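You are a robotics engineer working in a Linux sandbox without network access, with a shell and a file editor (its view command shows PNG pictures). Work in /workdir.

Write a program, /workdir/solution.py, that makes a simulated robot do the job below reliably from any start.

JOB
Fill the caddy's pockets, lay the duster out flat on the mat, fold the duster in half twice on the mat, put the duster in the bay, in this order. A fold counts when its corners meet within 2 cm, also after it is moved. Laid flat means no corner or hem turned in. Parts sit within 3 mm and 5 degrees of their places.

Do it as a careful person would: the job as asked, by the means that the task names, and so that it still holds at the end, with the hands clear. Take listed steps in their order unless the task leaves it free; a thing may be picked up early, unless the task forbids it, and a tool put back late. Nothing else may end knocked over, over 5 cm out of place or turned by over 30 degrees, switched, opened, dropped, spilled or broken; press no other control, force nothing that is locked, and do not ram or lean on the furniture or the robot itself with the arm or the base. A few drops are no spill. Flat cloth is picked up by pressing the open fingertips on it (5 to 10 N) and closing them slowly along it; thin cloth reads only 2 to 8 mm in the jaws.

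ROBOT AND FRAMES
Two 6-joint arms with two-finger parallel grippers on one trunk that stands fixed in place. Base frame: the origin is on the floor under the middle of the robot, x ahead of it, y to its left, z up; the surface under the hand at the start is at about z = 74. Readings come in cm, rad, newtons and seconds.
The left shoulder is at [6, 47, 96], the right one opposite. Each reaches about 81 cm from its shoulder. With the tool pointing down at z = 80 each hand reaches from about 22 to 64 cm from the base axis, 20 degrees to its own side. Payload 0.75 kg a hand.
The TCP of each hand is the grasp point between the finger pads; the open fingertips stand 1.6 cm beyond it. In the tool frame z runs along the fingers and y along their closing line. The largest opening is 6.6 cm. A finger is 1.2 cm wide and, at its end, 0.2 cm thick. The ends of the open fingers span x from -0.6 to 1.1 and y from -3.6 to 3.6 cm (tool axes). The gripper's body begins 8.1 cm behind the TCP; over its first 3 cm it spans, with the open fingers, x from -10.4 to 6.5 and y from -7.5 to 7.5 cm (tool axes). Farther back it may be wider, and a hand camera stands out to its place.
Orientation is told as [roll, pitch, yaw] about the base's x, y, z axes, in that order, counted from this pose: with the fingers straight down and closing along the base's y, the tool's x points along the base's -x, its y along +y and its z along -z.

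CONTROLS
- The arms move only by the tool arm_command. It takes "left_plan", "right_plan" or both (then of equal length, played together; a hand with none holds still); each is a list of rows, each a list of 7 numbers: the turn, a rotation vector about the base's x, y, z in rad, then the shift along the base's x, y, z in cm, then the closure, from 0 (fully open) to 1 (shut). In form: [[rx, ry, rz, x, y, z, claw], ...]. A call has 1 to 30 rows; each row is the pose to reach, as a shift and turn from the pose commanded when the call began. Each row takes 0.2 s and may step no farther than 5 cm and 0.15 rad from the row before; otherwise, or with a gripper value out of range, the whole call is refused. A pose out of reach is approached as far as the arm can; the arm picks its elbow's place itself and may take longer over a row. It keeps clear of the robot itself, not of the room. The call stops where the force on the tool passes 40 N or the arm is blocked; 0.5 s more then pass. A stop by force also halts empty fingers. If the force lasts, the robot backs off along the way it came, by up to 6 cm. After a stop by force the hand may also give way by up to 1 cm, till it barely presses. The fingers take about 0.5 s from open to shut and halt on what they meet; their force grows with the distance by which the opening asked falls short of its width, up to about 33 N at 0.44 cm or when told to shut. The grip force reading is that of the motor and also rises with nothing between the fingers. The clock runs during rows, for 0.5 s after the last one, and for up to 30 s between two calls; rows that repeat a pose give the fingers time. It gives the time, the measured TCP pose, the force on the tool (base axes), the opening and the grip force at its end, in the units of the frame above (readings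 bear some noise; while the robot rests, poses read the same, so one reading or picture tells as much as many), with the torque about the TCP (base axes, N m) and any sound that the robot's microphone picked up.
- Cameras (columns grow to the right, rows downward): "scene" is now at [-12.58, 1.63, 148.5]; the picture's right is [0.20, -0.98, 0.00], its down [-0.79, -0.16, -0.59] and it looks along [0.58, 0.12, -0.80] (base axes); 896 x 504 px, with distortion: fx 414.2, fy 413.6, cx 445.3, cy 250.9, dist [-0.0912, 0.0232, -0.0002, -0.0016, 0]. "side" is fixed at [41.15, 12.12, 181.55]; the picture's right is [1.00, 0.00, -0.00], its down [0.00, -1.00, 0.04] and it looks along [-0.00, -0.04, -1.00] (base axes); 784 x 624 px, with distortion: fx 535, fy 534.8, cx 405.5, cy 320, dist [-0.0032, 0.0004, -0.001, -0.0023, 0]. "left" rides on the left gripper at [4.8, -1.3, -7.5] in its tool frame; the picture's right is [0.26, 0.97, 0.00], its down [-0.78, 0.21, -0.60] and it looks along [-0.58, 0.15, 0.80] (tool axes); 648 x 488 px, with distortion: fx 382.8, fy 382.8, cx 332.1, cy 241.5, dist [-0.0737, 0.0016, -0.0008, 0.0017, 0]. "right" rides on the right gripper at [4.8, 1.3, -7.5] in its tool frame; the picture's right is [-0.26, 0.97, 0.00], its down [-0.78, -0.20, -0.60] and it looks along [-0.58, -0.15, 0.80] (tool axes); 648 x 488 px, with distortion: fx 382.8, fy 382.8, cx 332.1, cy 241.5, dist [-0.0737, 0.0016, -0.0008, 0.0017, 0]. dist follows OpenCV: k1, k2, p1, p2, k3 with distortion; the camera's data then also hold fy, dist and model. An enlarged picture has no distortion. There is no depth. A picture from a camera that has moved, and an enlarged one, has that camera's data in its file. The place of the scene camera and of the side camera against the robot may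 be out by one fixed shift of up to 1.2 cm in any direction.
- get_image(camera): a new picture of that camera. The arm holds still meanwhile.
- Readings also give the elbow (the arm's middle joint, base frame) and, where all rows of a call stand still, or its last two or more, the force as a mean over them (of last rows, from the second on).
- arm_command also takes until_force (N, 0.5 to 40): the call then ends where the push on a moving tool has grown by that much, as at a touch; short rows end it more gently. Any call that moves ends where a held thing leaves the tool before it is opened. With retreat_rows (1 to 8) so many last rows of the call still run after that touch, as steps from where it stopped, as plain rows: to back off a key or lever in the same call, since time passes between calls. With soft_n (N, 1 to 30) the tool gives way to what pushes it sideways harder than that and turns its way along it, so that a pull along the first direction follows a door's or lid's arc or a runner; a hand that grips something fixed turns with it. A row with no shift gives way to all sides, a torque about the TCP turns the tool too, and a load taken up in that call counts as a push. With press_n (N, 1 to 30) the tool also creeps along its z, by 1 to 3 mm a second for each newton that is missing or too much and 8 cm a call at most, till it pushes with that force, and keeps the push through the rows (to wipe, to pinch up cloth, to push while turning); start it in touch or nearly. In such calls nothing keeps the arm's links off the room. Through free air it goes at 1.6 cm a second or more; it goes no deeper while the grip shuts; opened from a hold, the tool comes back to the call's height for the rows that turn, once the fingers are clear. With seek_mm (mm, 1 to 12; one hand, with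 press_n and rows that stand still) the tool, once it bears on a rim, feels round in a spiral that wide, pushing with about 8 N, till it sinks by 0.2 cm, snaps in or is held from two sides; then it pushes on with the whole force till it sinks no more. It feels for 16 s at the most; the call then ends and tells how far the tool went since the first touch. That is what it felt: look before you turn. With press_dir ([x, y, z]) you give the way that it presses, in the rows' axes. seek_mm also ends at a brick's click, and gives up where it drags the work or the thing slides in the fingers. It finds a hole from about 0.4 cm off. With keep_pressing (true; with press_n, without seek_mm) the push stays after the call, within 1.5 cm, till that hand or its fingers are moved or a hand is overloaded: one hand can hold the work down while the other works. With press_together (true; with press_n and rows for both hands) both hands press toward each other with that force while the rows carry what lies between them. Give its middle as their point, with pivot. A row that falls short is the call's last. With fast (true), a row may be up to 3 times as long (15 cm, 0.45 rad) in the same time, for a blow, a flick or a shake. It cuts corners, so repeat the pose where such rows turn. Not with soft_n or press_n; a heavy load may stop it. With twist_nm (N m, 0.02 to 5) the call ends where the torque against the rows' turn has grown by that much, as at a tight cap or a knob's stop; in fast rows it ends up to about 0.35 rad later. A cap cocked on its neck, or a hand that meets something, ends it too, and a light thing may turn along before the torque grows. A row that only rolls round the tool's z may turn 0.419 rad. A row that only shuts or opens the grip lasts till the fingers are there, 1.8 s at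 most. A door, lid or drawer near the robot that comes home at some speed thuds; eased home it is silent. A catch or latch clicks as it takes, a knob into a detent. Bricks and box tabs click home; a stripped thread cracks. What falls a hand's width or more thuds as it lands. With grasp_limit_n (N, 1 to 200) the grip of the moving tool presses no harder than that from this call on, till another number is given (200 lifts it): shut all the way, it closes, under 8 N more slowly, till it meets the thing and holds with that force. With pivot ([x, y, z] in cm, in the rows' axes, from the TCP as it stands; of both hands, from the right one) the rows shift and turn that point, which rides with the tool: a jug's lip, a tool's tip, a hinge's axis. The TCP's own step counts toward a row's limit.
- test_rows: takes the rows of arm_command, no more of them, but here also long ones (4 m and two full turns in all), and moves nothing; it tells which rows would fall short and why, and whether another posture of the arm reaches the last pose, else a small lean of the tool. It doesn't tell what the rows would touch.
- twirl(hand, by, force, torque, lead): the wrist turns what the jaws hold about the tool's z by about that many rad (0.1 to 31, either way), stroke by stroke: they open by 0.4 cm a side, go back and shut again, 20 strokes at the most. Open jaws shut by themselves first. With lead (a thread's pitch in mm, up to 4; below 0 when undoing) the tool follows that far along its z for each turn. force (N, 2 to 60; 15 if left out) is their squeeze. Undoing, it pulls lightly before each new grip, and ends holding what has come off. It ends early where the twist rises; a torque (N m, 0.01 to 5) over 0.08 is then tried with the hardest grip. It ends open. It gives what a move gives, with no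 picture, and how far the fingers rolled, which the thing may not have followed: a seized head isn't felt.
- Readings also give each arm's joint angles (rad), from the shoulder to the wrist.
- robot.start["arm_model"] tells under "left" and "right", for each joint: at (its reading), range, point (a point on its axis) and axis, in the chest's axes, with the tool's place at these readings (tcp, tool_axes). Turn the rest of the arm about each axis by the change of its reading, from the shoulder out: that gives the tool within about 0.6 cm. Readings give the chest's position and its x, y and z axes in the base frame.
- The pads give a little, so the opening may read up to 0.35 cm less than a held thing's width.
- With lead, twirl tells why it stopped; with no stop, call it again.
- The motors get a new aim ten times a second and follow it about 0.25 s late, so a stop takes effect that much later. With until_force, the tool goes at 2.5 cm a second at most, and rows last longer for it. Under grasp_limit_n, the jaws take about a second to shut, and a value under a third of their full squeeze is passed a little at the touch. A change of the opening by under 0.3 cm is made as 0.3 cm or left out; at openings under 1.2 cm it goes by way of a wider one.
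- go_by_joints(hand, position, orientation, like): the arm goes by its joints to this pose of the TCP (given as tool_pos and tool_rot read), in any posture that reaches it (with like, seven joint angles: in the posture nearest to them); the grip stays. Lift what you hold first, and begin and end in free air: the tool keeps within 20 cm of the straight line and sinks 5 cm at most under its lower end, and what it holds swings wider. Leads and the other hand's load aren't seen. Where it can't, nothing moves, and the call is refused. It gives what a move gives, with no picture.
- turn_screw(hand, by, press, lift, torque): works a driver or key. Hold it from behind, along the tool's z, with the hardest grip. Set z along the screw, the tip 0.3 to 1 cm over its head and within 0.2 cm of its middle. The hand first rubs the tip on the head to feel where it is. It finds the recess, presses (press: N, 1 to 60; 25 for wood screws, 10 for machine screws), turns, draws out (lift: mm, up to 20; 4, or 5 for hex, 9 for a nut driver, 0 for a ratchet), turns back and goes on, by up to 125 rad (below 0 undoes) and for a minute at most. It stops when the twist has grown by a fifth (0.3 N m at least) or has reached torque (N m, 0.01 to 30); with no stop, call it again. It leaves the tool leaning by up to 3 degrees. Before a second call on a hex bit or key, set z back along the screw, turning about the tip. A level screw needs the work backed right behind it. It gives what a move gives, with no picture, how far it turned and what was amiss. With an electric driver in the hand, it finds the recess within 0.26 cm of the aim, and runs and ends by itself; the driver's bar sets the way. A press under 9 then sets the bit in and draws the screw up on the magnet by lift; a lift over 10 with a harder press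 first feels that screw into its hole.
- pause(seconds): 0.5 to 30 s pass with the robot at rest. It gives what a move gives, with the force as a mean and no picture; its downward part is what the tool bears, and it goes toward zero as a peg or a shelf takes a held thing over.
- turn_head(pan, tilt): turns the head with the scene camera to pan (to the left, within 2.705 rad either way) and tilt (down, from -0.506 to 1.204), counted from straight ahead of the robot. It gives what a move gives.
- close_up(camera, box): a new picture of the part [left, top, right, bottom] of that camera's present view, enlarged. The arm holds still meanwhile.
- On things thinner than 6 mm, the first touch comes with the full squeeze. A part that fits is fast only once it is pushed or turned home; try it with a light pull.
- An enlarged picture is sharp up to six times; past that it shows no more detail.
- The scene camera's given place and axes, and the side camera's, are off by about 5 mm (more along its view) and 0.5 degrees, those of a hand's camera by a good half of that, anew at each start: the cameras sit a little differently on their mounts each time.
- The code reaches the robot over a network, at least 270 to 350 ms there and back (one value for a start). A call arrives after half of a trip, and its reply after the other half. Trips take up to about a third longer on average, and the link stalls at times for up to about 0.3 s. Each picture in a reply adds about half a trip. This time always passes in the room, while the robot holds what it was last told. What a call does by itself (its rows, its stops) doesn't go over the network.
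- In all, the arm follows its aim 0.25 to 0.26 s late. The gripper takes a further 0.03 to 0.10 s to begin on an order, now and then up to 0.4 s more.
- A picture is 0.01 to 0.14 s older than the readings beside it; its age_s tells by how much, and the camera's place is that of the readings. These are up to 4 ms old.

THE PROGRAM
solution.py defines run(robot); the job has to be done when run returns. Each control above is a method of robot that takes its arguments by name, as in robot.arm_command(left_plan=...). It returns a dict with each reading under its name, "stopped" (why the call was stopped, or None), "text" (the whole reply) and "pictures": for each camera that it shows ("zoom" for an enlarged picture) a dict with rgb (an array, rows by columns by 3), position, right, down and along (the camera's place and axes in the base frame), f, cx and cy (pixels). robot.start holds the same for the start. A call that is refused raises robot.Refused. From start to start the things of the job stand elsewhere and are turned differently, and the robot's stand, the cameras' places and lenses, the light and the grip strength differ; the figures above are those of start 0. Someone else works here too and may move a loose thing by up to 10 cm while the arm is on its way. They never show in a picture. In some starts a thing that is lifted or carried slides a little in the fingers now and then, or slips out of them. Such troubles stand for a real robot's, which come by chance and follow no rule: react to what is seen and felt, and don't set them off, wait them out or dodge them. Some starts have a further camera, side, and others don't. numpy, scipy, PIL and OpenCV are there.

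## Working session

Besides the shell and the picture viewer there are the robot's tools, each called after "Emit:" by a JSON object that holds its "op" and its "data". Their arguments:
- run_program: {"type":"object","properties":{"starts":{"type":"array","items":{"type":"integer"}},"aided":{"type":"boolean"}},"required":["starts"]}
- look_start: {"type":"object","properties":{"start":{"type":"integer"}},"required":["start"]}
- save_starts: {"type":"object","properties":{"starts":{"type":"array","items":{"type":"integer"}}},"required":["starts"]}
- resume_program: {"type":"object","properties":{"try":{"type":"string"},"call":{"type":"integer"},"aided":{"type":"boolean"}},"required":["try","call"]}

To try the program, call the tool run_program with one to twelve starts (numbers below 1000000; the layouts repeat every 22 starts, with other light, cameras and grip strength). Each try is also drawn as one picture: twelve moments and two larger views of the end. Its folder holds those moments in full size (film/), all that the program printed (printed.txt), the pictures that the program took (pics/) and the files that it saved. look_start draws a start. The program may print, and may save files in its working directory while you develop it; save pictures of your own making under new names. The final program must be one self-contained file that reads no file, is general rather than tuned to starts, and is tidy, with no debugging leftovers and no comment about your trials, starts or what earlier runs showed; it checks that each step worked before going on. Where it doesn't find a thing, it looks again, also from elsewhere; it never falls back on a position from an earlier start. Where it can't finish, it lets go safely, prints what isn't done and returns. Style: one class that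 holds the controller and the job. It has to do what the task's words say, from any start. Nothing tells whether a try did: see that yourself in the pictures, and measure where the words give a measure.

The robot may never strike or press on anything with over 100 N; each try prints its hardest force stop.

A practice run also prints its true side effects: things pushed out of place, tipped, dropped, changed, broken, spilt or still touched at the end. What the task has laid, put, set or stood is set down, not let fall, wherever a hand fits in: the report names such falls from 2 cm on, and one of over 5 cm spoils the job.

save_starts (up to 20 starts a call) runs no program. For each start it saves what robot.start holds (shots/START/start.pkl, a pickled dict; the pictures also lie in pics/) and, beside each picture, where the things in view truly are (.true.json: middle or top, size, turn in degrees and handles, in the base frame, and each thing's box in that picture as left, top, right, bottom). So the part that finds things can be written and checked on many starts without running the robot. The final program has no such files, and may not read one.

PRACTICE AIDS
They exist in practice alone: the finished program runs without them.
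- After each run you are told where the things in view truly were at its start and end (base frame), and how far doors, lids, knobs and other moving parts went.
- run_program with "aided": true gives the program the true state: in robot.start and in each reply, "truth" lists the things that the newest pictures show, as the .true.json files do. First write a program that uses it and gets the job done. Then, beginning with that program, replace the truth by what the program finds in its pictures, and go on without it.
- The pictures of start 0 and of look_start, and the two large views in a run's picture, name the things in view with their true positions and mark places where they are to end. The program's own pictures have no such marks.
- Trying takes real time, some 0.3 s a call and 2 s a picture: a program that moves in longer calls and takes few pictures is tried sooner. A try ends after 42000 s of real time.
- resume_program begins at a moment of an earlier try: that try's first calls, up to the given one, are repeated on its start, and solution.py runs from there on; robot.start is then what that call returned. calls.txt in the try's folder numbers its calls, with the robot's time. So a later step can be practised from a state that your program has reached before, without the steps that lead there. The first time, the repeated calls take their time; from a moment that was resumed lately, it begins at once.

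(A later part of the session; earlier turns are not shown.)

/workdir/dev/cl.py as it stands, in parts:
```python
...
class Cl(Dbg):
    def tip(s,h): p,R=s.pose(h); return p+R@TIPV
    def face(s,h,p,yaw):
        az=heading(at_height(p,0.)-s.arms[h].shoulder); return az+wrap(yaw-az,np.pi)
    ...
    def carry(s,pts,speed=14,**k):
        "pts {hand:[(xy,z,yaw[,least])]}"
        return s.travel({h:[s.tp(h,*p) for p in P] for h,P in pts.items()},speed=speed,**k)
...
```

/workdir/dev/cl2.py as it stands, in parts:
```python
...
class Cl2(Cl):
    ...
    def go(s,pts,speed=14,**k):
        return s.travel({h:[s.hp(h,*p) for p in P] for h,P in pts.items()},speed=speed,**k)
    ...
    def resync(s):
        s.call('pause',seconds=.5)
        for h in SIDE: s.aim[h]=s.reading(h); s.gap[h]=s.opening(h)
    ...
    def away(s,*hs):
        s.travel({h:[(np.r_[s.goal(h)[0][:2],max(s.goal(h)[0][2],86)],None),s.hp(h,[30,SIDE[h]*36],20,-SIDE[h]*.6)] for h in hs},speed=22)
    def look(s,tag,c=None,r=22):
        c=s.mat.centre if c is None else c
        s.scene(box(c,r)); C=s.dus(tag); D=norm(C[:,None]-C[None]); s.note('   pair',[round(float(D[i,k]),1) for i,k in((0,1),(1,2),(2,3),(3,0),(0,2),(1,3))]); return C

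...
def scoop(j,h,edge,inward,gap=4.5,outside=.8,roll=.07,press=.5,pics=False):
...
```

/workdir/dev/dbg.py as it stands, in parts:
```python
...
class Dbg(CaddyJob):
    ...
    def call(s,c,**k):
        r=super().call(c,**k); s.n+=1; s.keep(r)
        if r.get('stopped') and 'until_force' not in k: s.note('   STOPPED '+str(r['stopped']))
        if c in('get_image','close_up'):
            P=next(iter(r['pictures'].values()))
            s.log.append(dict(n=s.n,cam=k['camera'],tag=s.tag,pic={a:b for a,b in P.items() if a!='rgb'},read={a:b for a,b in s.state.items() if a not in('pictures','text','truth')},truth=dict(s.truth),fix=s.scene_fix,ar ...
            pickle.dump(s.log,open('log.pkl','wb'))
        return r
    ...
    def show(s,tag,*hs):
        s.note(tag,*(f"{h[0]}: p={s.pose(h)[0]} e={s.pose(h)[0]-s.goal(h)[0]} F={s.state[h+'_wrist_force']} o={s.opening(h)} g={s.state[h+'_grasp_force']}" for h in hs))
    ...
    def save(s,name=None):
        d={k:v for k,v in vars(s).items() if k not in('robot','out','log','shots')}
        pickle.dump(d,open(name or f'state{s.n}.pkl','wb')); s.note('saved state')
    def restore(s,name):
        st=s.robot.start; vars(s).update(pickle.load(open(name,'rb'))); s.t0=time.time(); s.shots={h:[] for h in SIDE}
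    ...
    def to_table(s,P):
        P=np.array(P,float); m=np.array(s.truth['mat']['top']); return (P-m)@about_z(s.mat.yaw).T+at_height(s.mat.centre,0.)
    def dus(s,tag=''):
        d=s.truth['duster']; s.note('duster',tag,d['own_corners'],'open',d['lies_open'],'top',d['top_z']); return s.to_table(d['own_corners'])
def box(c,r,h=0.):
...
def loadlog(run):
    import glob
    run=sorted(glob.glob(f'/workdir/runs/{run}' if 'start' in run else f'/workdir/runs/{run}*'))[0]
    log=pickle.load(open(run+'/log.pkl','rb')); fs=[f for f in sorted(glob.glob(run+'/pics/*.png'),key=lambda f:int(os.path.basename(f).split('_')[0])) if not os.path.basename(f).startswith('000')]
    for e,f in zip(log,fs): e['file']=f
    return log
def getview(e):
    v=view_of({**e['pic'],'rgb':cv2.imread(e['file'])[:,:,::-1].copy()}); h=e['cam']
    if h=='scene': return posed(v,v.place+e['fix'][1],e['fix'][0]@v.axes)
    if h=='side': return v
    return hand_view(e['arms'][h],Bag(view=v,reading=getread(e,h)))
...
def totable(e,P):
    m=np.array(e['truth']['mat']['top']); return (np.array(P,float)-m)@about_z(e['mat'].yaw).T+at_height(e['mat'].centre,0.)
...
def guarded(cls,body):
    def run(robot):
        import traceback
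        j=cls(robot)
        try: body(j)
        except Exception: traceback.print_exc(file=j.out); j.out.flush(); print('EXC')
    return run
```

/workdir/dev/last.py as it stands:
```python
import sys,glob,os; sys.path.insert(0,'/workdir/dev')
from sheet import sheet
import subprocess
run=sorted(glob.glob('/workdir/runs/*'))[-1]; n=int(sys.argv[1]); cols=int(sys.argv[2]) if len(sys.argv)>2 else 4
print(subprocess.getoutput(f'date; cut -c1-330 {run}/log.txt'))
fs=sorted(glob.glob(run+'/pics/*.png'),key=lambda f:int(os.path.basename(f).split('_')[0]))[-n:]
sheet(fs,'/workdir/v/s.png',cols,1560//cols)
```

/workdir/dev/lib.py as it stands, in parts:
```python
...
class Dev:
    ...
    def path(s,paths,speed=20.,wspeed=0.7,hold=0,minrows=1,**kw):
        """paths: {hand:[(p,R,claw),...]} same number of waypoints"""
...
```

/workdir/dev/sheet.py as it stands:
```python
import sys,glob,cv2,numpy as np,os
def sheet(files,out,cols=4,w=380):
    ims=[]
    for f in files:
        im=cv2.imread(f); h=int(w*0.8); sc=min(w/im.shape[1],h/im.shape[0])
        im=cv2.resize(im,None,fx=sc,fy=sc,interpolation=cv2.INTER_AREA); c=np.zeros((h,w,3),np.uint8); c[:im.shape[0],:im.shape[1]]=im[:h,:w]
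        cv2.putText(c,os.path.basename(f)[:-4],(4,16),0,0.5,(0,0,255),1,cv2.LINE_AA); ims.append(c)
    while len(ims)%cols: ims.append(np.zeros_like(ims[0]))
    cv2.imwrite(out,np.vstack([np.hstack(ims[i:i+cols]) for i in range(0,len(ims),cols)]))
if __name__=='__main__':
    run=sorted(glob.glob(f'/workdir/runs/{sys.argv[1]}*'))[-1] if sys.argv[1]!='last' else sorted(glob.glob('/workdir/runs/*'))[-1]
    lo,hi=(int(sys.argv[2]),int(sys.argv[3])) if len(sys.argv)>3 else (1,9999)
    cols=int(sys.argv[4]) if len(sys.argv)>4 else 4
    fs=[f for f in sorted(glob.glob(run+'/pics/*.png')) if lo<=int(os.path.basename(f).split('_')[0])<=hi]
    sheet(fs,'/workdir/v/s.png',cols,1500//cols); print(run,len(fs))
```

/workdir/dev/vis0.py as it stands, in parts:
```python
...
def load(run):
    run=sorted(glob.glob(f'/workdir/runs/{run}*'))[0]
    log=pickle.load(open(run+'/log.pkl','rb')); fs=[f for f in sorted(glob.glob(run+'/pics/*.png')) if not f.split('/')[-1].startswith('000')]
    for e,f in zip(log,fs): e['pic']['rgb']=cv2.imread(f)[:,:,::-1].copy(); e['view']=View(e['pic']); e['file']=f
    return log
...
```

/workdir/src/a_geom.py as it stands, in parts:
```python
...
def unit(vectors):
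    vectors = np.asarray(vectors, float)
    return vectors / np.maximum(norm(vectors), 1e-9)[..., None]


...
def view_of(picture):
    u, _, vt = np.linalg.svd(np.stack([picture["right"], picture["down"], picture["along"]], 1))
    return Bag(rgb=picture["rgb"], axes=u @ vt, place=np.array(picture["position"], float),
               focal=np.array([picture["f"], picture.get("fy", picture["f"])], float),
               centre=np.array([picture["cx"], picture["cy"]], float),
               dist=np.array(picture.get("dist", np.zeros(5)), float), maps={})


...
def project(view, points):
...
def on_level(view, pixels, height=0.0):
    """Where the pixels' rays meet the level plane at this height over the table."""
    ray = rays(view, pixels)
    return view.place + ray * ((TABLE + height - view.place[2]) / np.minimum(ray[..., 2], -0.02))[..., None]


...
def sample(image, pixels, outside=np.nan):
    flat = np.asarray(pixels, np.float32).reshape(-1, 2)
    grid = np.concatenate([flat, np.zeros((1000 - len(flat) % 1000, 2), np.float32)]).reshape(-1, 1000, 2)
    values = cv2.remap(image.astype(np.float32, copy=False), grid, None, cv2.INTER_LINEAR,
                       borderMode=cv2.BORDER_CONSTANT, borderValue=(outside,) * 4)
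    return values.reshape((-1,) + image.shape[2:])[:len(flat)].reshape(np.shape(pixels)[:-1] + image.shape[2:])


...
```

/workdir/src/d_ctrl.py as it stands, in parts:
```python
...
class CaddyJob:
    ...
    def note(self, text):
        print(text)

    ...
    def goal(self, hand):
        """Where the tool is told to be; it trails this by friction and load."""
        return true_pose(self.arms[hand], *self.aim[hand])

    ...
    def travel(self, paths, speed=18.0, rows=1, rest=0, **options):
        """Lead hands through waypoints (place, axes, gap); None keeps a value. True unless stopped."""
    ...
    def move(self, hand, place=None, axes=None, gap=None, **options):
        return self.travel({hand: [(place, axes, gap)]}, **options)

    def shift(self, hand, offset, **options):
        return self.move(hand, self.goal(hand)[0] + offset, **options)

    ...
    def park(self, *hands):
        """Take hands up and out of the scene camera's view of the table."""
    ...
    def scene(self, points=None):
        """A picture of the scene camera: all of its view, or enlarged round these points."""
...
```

View /workdir/v/s.png

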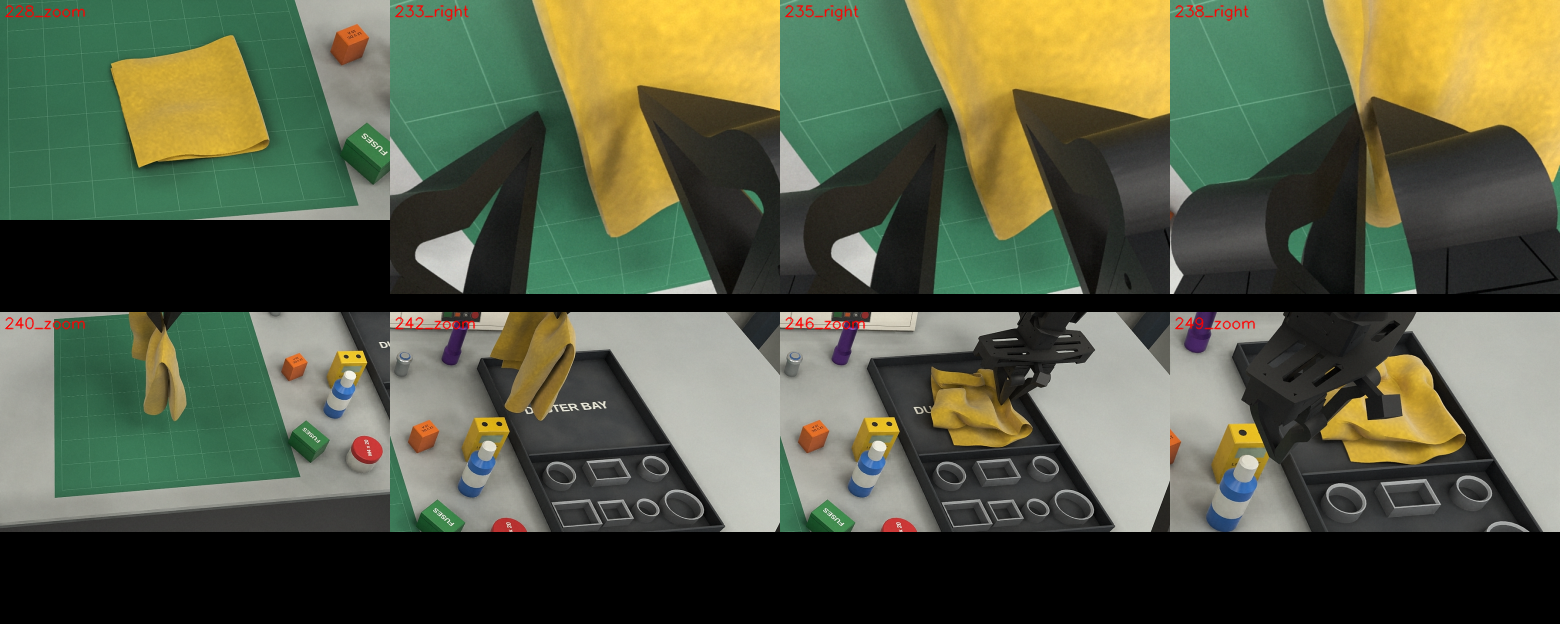

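```bash
cd /workdir; cat > solution.py <<'E'
import sys; sys.path.insert(0,'/workdir/dev')
from cl2 import *
def body(j):
    j.restore('/workdir/runs/017_start13/state132.pkl'); j.resync(); h=R_
    for name,to in (('spare lock relay',[30,-23]),('pocket line tester',[32,-76])):
        t=j.truth[name]; p=j.to_table(t['centre']); yaw=j.face(h,p[:2],np.radians(t['yaw'])); z=max(1.2,2*(p[2]-74)-3.)
        j.carry({h:[(j.tip(h),18,yaw),(p,18,yaw),(p,z,yaw)]},rest=1); j.move(h,gap=0.,rest=2); j.show(name,h)
        j.carry({h:[(p,18,yaw),(to,18,yaw),(to,z+.5,yaw)]},rest=1); j.move(h,gap=6.5,rest=2); j.shift(h,14*UP)
    j.away(h); j.save('a.pkl')
    edge=np.array([41.17,-22.01]); inward=unit([-.13,.99])
    yaw=scoop(j,h,edge,inward,gap=4.5,outside=.8,roll=.11); j.note('yaw',yaw); j.save('b.pkl')
    t=j.tip(h)[:2]; bay=j.to_table(j.truth['bay']['top'])[:2]; j.note('bay',bay)
    j.look('scooped',t+5*inward,14)
    j.go({h:[(t+[2,-3],4,yaw),([bay[0],t[1]-12],6,0.1),(bay+[0,17],7,0.)]},speed=10); j.look('drag',bay+[0,22],16)
    j.go({h:[(bay+[0,5],7,0.)]},speed=10); j.look('rim',bay+[0,8],16)
    j.go({h:[(bay+[0,-2],5,0.),(bay+[0,-6.],2.,0.)]},speed=8); j.look('down',bay,16); j.save('c.pkl')
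    j.travel({h:[(j.goal(h)[0],None,2.5),(j.goal(h)[0]+[0,-1.,.3],None,3.5),(j.goal(h)[0]+[0,-1.5,7],None)]},speed=6)
    j.park(h); j.look('bay',bay,15)
run=guarded(Cl2,body)
E
```

```text
(no output)
```

Emit:
{"op": "resume_program", "data": {"try": "017_start13", "call": 184, "aided": true}}

```text
start 13: the program ran to its end; ended at 446 s after 28 calls; force stops 0; side effects: none; picture: runs/019_start13/film.png
truly, at the start (base frame, cm): lens cleaner bottle middle [37.5, -38.2, 78.8], turned -21.0 degrees; pocket line tester middle [43.2, -41.3, 77.4], turned -94.0 degrees; pocket torch middle [62.9, -43.1, 77.8], turned -32.0 degrees; fuse case middle [31.1, -31.7, 75.8], turned 34.0 degrees; spare lock relay middle [45.8, -33.5, 75.9], turned 110.0 degrees; spare push switch middle [60.8, -34.4, 75.8], turned -40.0 degrees; small screw pot middle [27.8, -39.3, 76.0], turned -7.0 degrees; duster middle [50.4, 15.9, 75.9], its own corners [[53.9, 23.5, 74.1], [53.9, 15.9, 74.1], [42.9, 4.3, 74.1], [55.6, 15.5, 74.6]], 24% lying open; mat top [44.6, -11.0, 74.0], turned -90.0 degrees; bay top [50.6, -57.5, 74.4], turned -90.0 degrees; service caddy middle [43.8, -57.5, 75.2], turned -90.0 degrees
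truly, at the end (base frame, cm): lens cleaner bottle middle [37.5, -38.2, 78.8], turned -20.0 degrees; pocket line tester middle [31.7, -75.1, 77.4], turned -95.0 degrees; pocket torch middle [62.9, -43.1, 77.8], turned -32.0 degrees; fuse case middle [31.1, -31.7, 75.8], turned 34.0 degrees; spare lock relay middle [30.6, -22.9, 75.9], turned 100.0 degrees; spare push switch middle [60.8, -34.4, 75.8], turned -40.0 degrees; small screw pot middle [27.8, -39.3, 76.0], turned -7.0 degrees; duster middle [50.7, -58.6, 74.8], its own corners [[58.4, -52.5, 74.6], [58.0, -52.8, 74.5], [58.9, -52.7, 75.0], [58.5, -52.4, 74.9]], 26% lying open; mat top [44.6, -11.0, 74.0], turned -90.0 degrees; bay top [50.7, -57.5, 74.4], turned -90.0 degrees; service caddy middle [43.8, -57.5, 75.2], turned -90.0 degrees
```

```bash
cd /workdir; python3 dev/last.py 6 3
```

```text
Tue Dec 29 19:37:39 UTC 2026
[135|p0|t389|r20] spare lock relay r: p=[ 45.25 -34.17  77.11] e=[-0.21 -0.02  0.26] F=[0.5, 0.3, 6.6] o=2.21 g=27.8
[141|p0|t408|r63] pocket line tester r: p=[ 42.75 -41.44  79.89] e=[-0.09 -0.05  0.44] F=[-0.1, -0.7, 8.6] o=2.52 g=28.0
[145|p0|t420|r88] saved state
[149|p0|t429|r120]   scoop F 14.0 z 0.13 at [ 40.76 -20.62] moved [0.67 2.03] o 0.84
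[150|p0|t430|r130]   lift r: p=[ 41.03 -18.65  76.66] e=[-0.37 -0.51 -0.79] F=[2.4, 1.0, -1.0] o=0.62 g=15.6
[150|p0|t430|r130] yaw 0.13056609479962766
[150|p0|t430|r130] saved state
[150|p0|t430|r130] bay [ 50.33 -57.84]
[151|p1|t430|r134] duster scooped [[48.5, -6.4, 74.2], [48.0, -7.3, 74.1], [48.8, -6.1, 74.5], [48.2, -5.8, 74.4]] open 0.23 top 77.3
[151|p1|t430|r134]    pair [1.0, 1.5, 0.7, 0.7, 0.5, 1.5]
[153|p2|t435|r172] duster drag [[58.3, -32.4, 74.2], [57.8, -33.1, 74.1], [58.7, -32.3, 74.3], [58.1, -32.0, 74.3]] open 0.19 top 82.3
[153|p2|t435|r172]    pair [0.9, 1.2, 0.7, 0.5, 0.4, 1.2]
[155|p3|t437|r195] duster rim [[57.8, -43.2, 74.1], [57.4, -43.6, 74.1], [58.4, -43.1, 75.0], [57.7, -42.7, 74.7]] open 0.21 top 82.3
[155|p3|t437|r195]    pair [0.6, 1.4, 0.9, 0.8, 1.1, 1.1]
[157|p4|t440|r223] duster down [[58.4, -52.5, 74.6], [58.0, -52.8, 74.5], [58.9, -52.8, 75.0], [58.5, -52.5, 75.0]] open 0.23 top 78.2
[157|p4|t440|r223]    pair [0.5, 1.0, 0.5, 0.4, 0.7, 0.8]
[157|p4|t440|r223] saved state
[160|p5|t446|r248] duster bay [[58.4, -52.5, 74.6], [58.0, -52.8, 74.5], [58.9, -52.7, 75.0], [58.5, -52.4, 74.9]] open 0.26 top 76.3
[160|p5|t446|r248]    pair [0.5, 1.0, 0.5, 0.3, 0.7, 0.8]
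```

View /workdir/v/s.png

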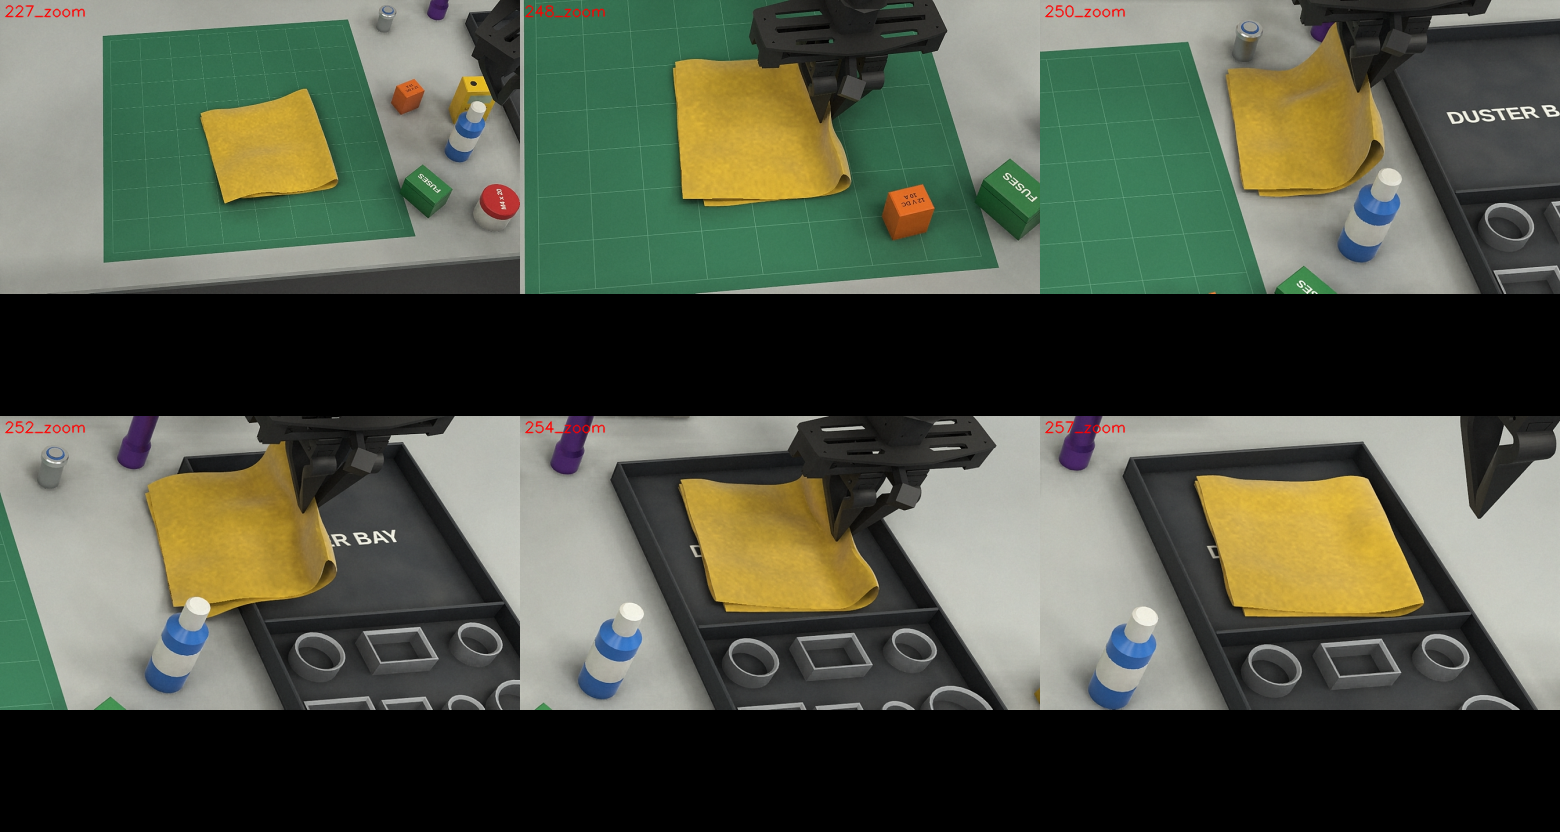

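```bash
cd /workdir; cat > dev/t8.py <<'E'
import sys; sys.path.insert(0,'/workdir/dev')
from dbg import *
import json,glob
ims=[]
for s in range(22):
    st=pickle.load(open(f'/workdir/shots/{s}/start.pkl','rb'))
    t=json.load(open(glob.glob(f'/workdir/shots/{s}/pics/*scene.true.json')[0])); t=t if isinstance(t,list) else t.get('things',t)
    d=[x for x in t if x['name']=='duster'][0]; c=np.array(d['centre'])
    v=view_of(st['pictures']['scene'])
    n=260; g=(np.arange(n)-n/2)/7.
    P=np.stack(np.broadcast_arrays(c[0]-g[:,None],c[1]-g[None,:],75.),-1)
    im=np.nan_to_num(sample(v.rgb,project(v,P))).astype(np.uint8)[:,:,::-1].copy()
    for k,q in enumerate(d['own_corners']):
        q=on_level(v,project(v,np.array(q)),1.)
        p=(int(n/2-(q[1]-c[1])*7),int(n/2-(q[0]-c[0])*7)); cv2.circle(im,p,3,(0,0,255),-1); cv2.putText(im,str(k),p,0,.5,(255,0,0),1)
    cv2.putText(im,str(s)+(' side' if 'side' in st['pictures'] else ''),(3,14),0,.5,(0,0,255),1); ims.append(im)
ims+=[ims[0]*0]*2
cv2.imwrite('/workdir/v/s.png',np.vstack([np.hstack(ims[i:i+6]) for i in range(0,24,6)]))
E
python3 dev/t8.py
```

```text
(no output)
```

View /workdir/v/s.png

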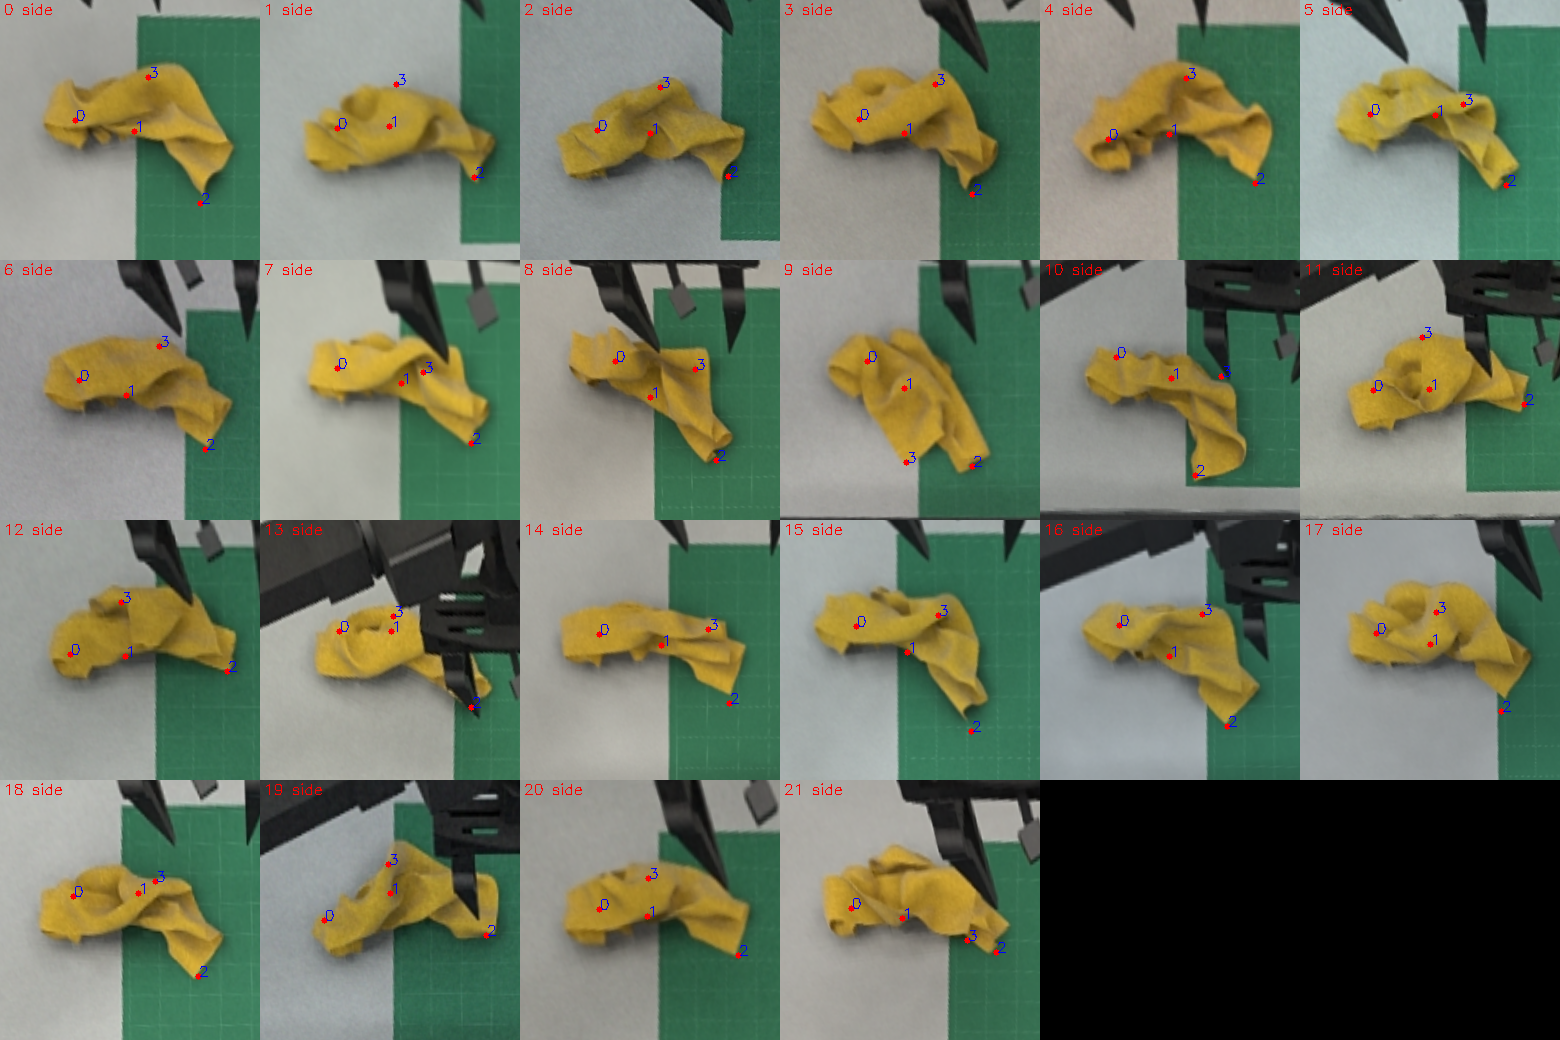

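```bash
cd /workdir; cat runs/008_start13/solution.py; cat > dev/t9.py <<'E'
import sys; sys.path.insert(0,'/workdir/dev')
from dbg import *
rows=[]
for run in ['008_start9','008_start10','008_start11','008_start13','008_start16','008_start19']:
    ims=[]
    for e in loadlog(run):
        if e['cam']!='scene' or e['tag']=='cal' or e['mat'] is None or 'zoom' not in e['file']: continue
        v=getview(e); c=np.array([e['mat'].centre[0],3.]); n=250; s=3.8; g=(np.arange(n)-n/2)/s
        P=np.stack(np.broadcast_arrays(c[0]-g[:,None],c[1]-g[None,:],74.5),-1)
        im=np.nan_to_num(sample(v.rgb,project(v,P))).astype(np.uint8)[:,:,::-1].copy()
        for k,q in enumerate(totable(e,e['truth']['duster']['own_corners'])):
            q=on_level(v,project(v,np.array(q)),.5)
            p=(int(n/2-(q[1]-c[1])*s),int(n/2-(q[0]-c[0])*s)); cv2.circle(im,p,2,(0,0,255),-1); cv2.putText(im,str(k),p,0,.45,(255,0,0),1)
        cv2.putText(im,run[4:]+' '+str(e['n']),(3,14),0,.45,(0,0,255),1); ims.append(im)
    ims=ims[-6:]; ims+=[np.zeros((250,250,3),np.uint8)]*(6-len(ims)); rows.append(np.hstack(ims))
cv2.imwrite('/workdir/v/s.png',np.vstack(rows))
E
python3 dev/t9.py
```

```text
import sys; sys.path.insert(0,'/workdir/dev')
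from cl import *
def body(j):
    setup(j); j.scene(box(j.truth['duster']['centre'],20))
    C=j.dus(); cen=j.to_table(j.truth['duster']['centre']); mat=j.mat.centre
    A=C[2]; u=unit((cen-A)[:2]); yaw=j.face(L,A,heading(u))
    j.tryp(L,A[:2]+4.5*u,yaw,u,gap=4.)
    yaw=-1.2
    j.carry({L:[(j.tip(L),15,j.face(L,A,heading(u))),([38,2],41,yaw),([38,-14],39,yaw)]}); j.scene(np.vstack([box([38,-14],14),box([38,-14],14,45.)])); j.dus('hang')
    j.carry({L:[([38,-11],32,yaw),([38,6],15,yaw),([38,20],5,yaw),([38,25],1.,yaw)]}); 
    j.top([38,6]); C=j.dus('trail'); P0=j.tip(L)
    ic=int(np.argmax(norm(C-P0))); Cc=C[ic]; u=unit((P0-Cc)[:2]); yr=j.face(R_,Cc,heading(u))
    j.tryp(R_,Cc[:2]+2.3*u,yr,u)
    w=norm(P0-j.tip(R_)); j.note('w',w); Y={L:-1.3,R_:1.3}
    j.carry({h:[(j.tip(h),10,yaw if h==L else yr),([30,SIDE[h]*w/2],28,Y[h])] for h in SIDE}); j.show('up',L,R_)
    j.scene(np.vstack([box([30,0],22),box([30,0],22,30.)])); j.dus('stretched')
    j.carry({h:[([32,SIDE[h]*w/2],20,Y[h]),([46,SIDE[h]*w/2],6,Y[h]),([54,SIDE[h]*w/2],1,Y[h])] for h in SIDE})
    j.letgo(L); j.top([43,0]); C=j.dus('double'); j.scene(box([43,0],22))
    o=[i for i in range(4) if (i-ic)%2]; ib=min(o,key=lambda i:C[i][0]); B=C[ib]; cen=j.to_table(j.truth['duster']['centre']); u=unit((cen-B)[:2]); yl=j.face(L,B,heading(u))
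    j.tryp(L,B[:2]+2.3*u,yl,u)
    w=24.5; cy=np.clip(0,mat[1]-3,mat[1]+3); Y={L:-0.8,R_:0.8}; x0=mat[0]-15
    j.carry({h:[(j.tip(h),12,yl if h==L else 1.3),([x0+26,cy+SIDE[h]*w/2],32,Y[h])] for h in SIDE}); j.show('up',L,R_)
    j.scene(np.vstack([box([x0+26,cy],20),box([x0+26,cy],20,33.)])); j.dus('edge')
    j.carry({h:[([x0+x,cy+SIDE[h]*w/2],z,Y[h]) for x,z in((30,27),(28,23),(16,11),(6,4),(0,1))] for h in SIDE})
    j.letgo(L,R_); j.park(L,R_); j.top(mat); j.dus('flat'); j.scene(box(mat,21)); j.save()
run=guarded(Cl,body)
```

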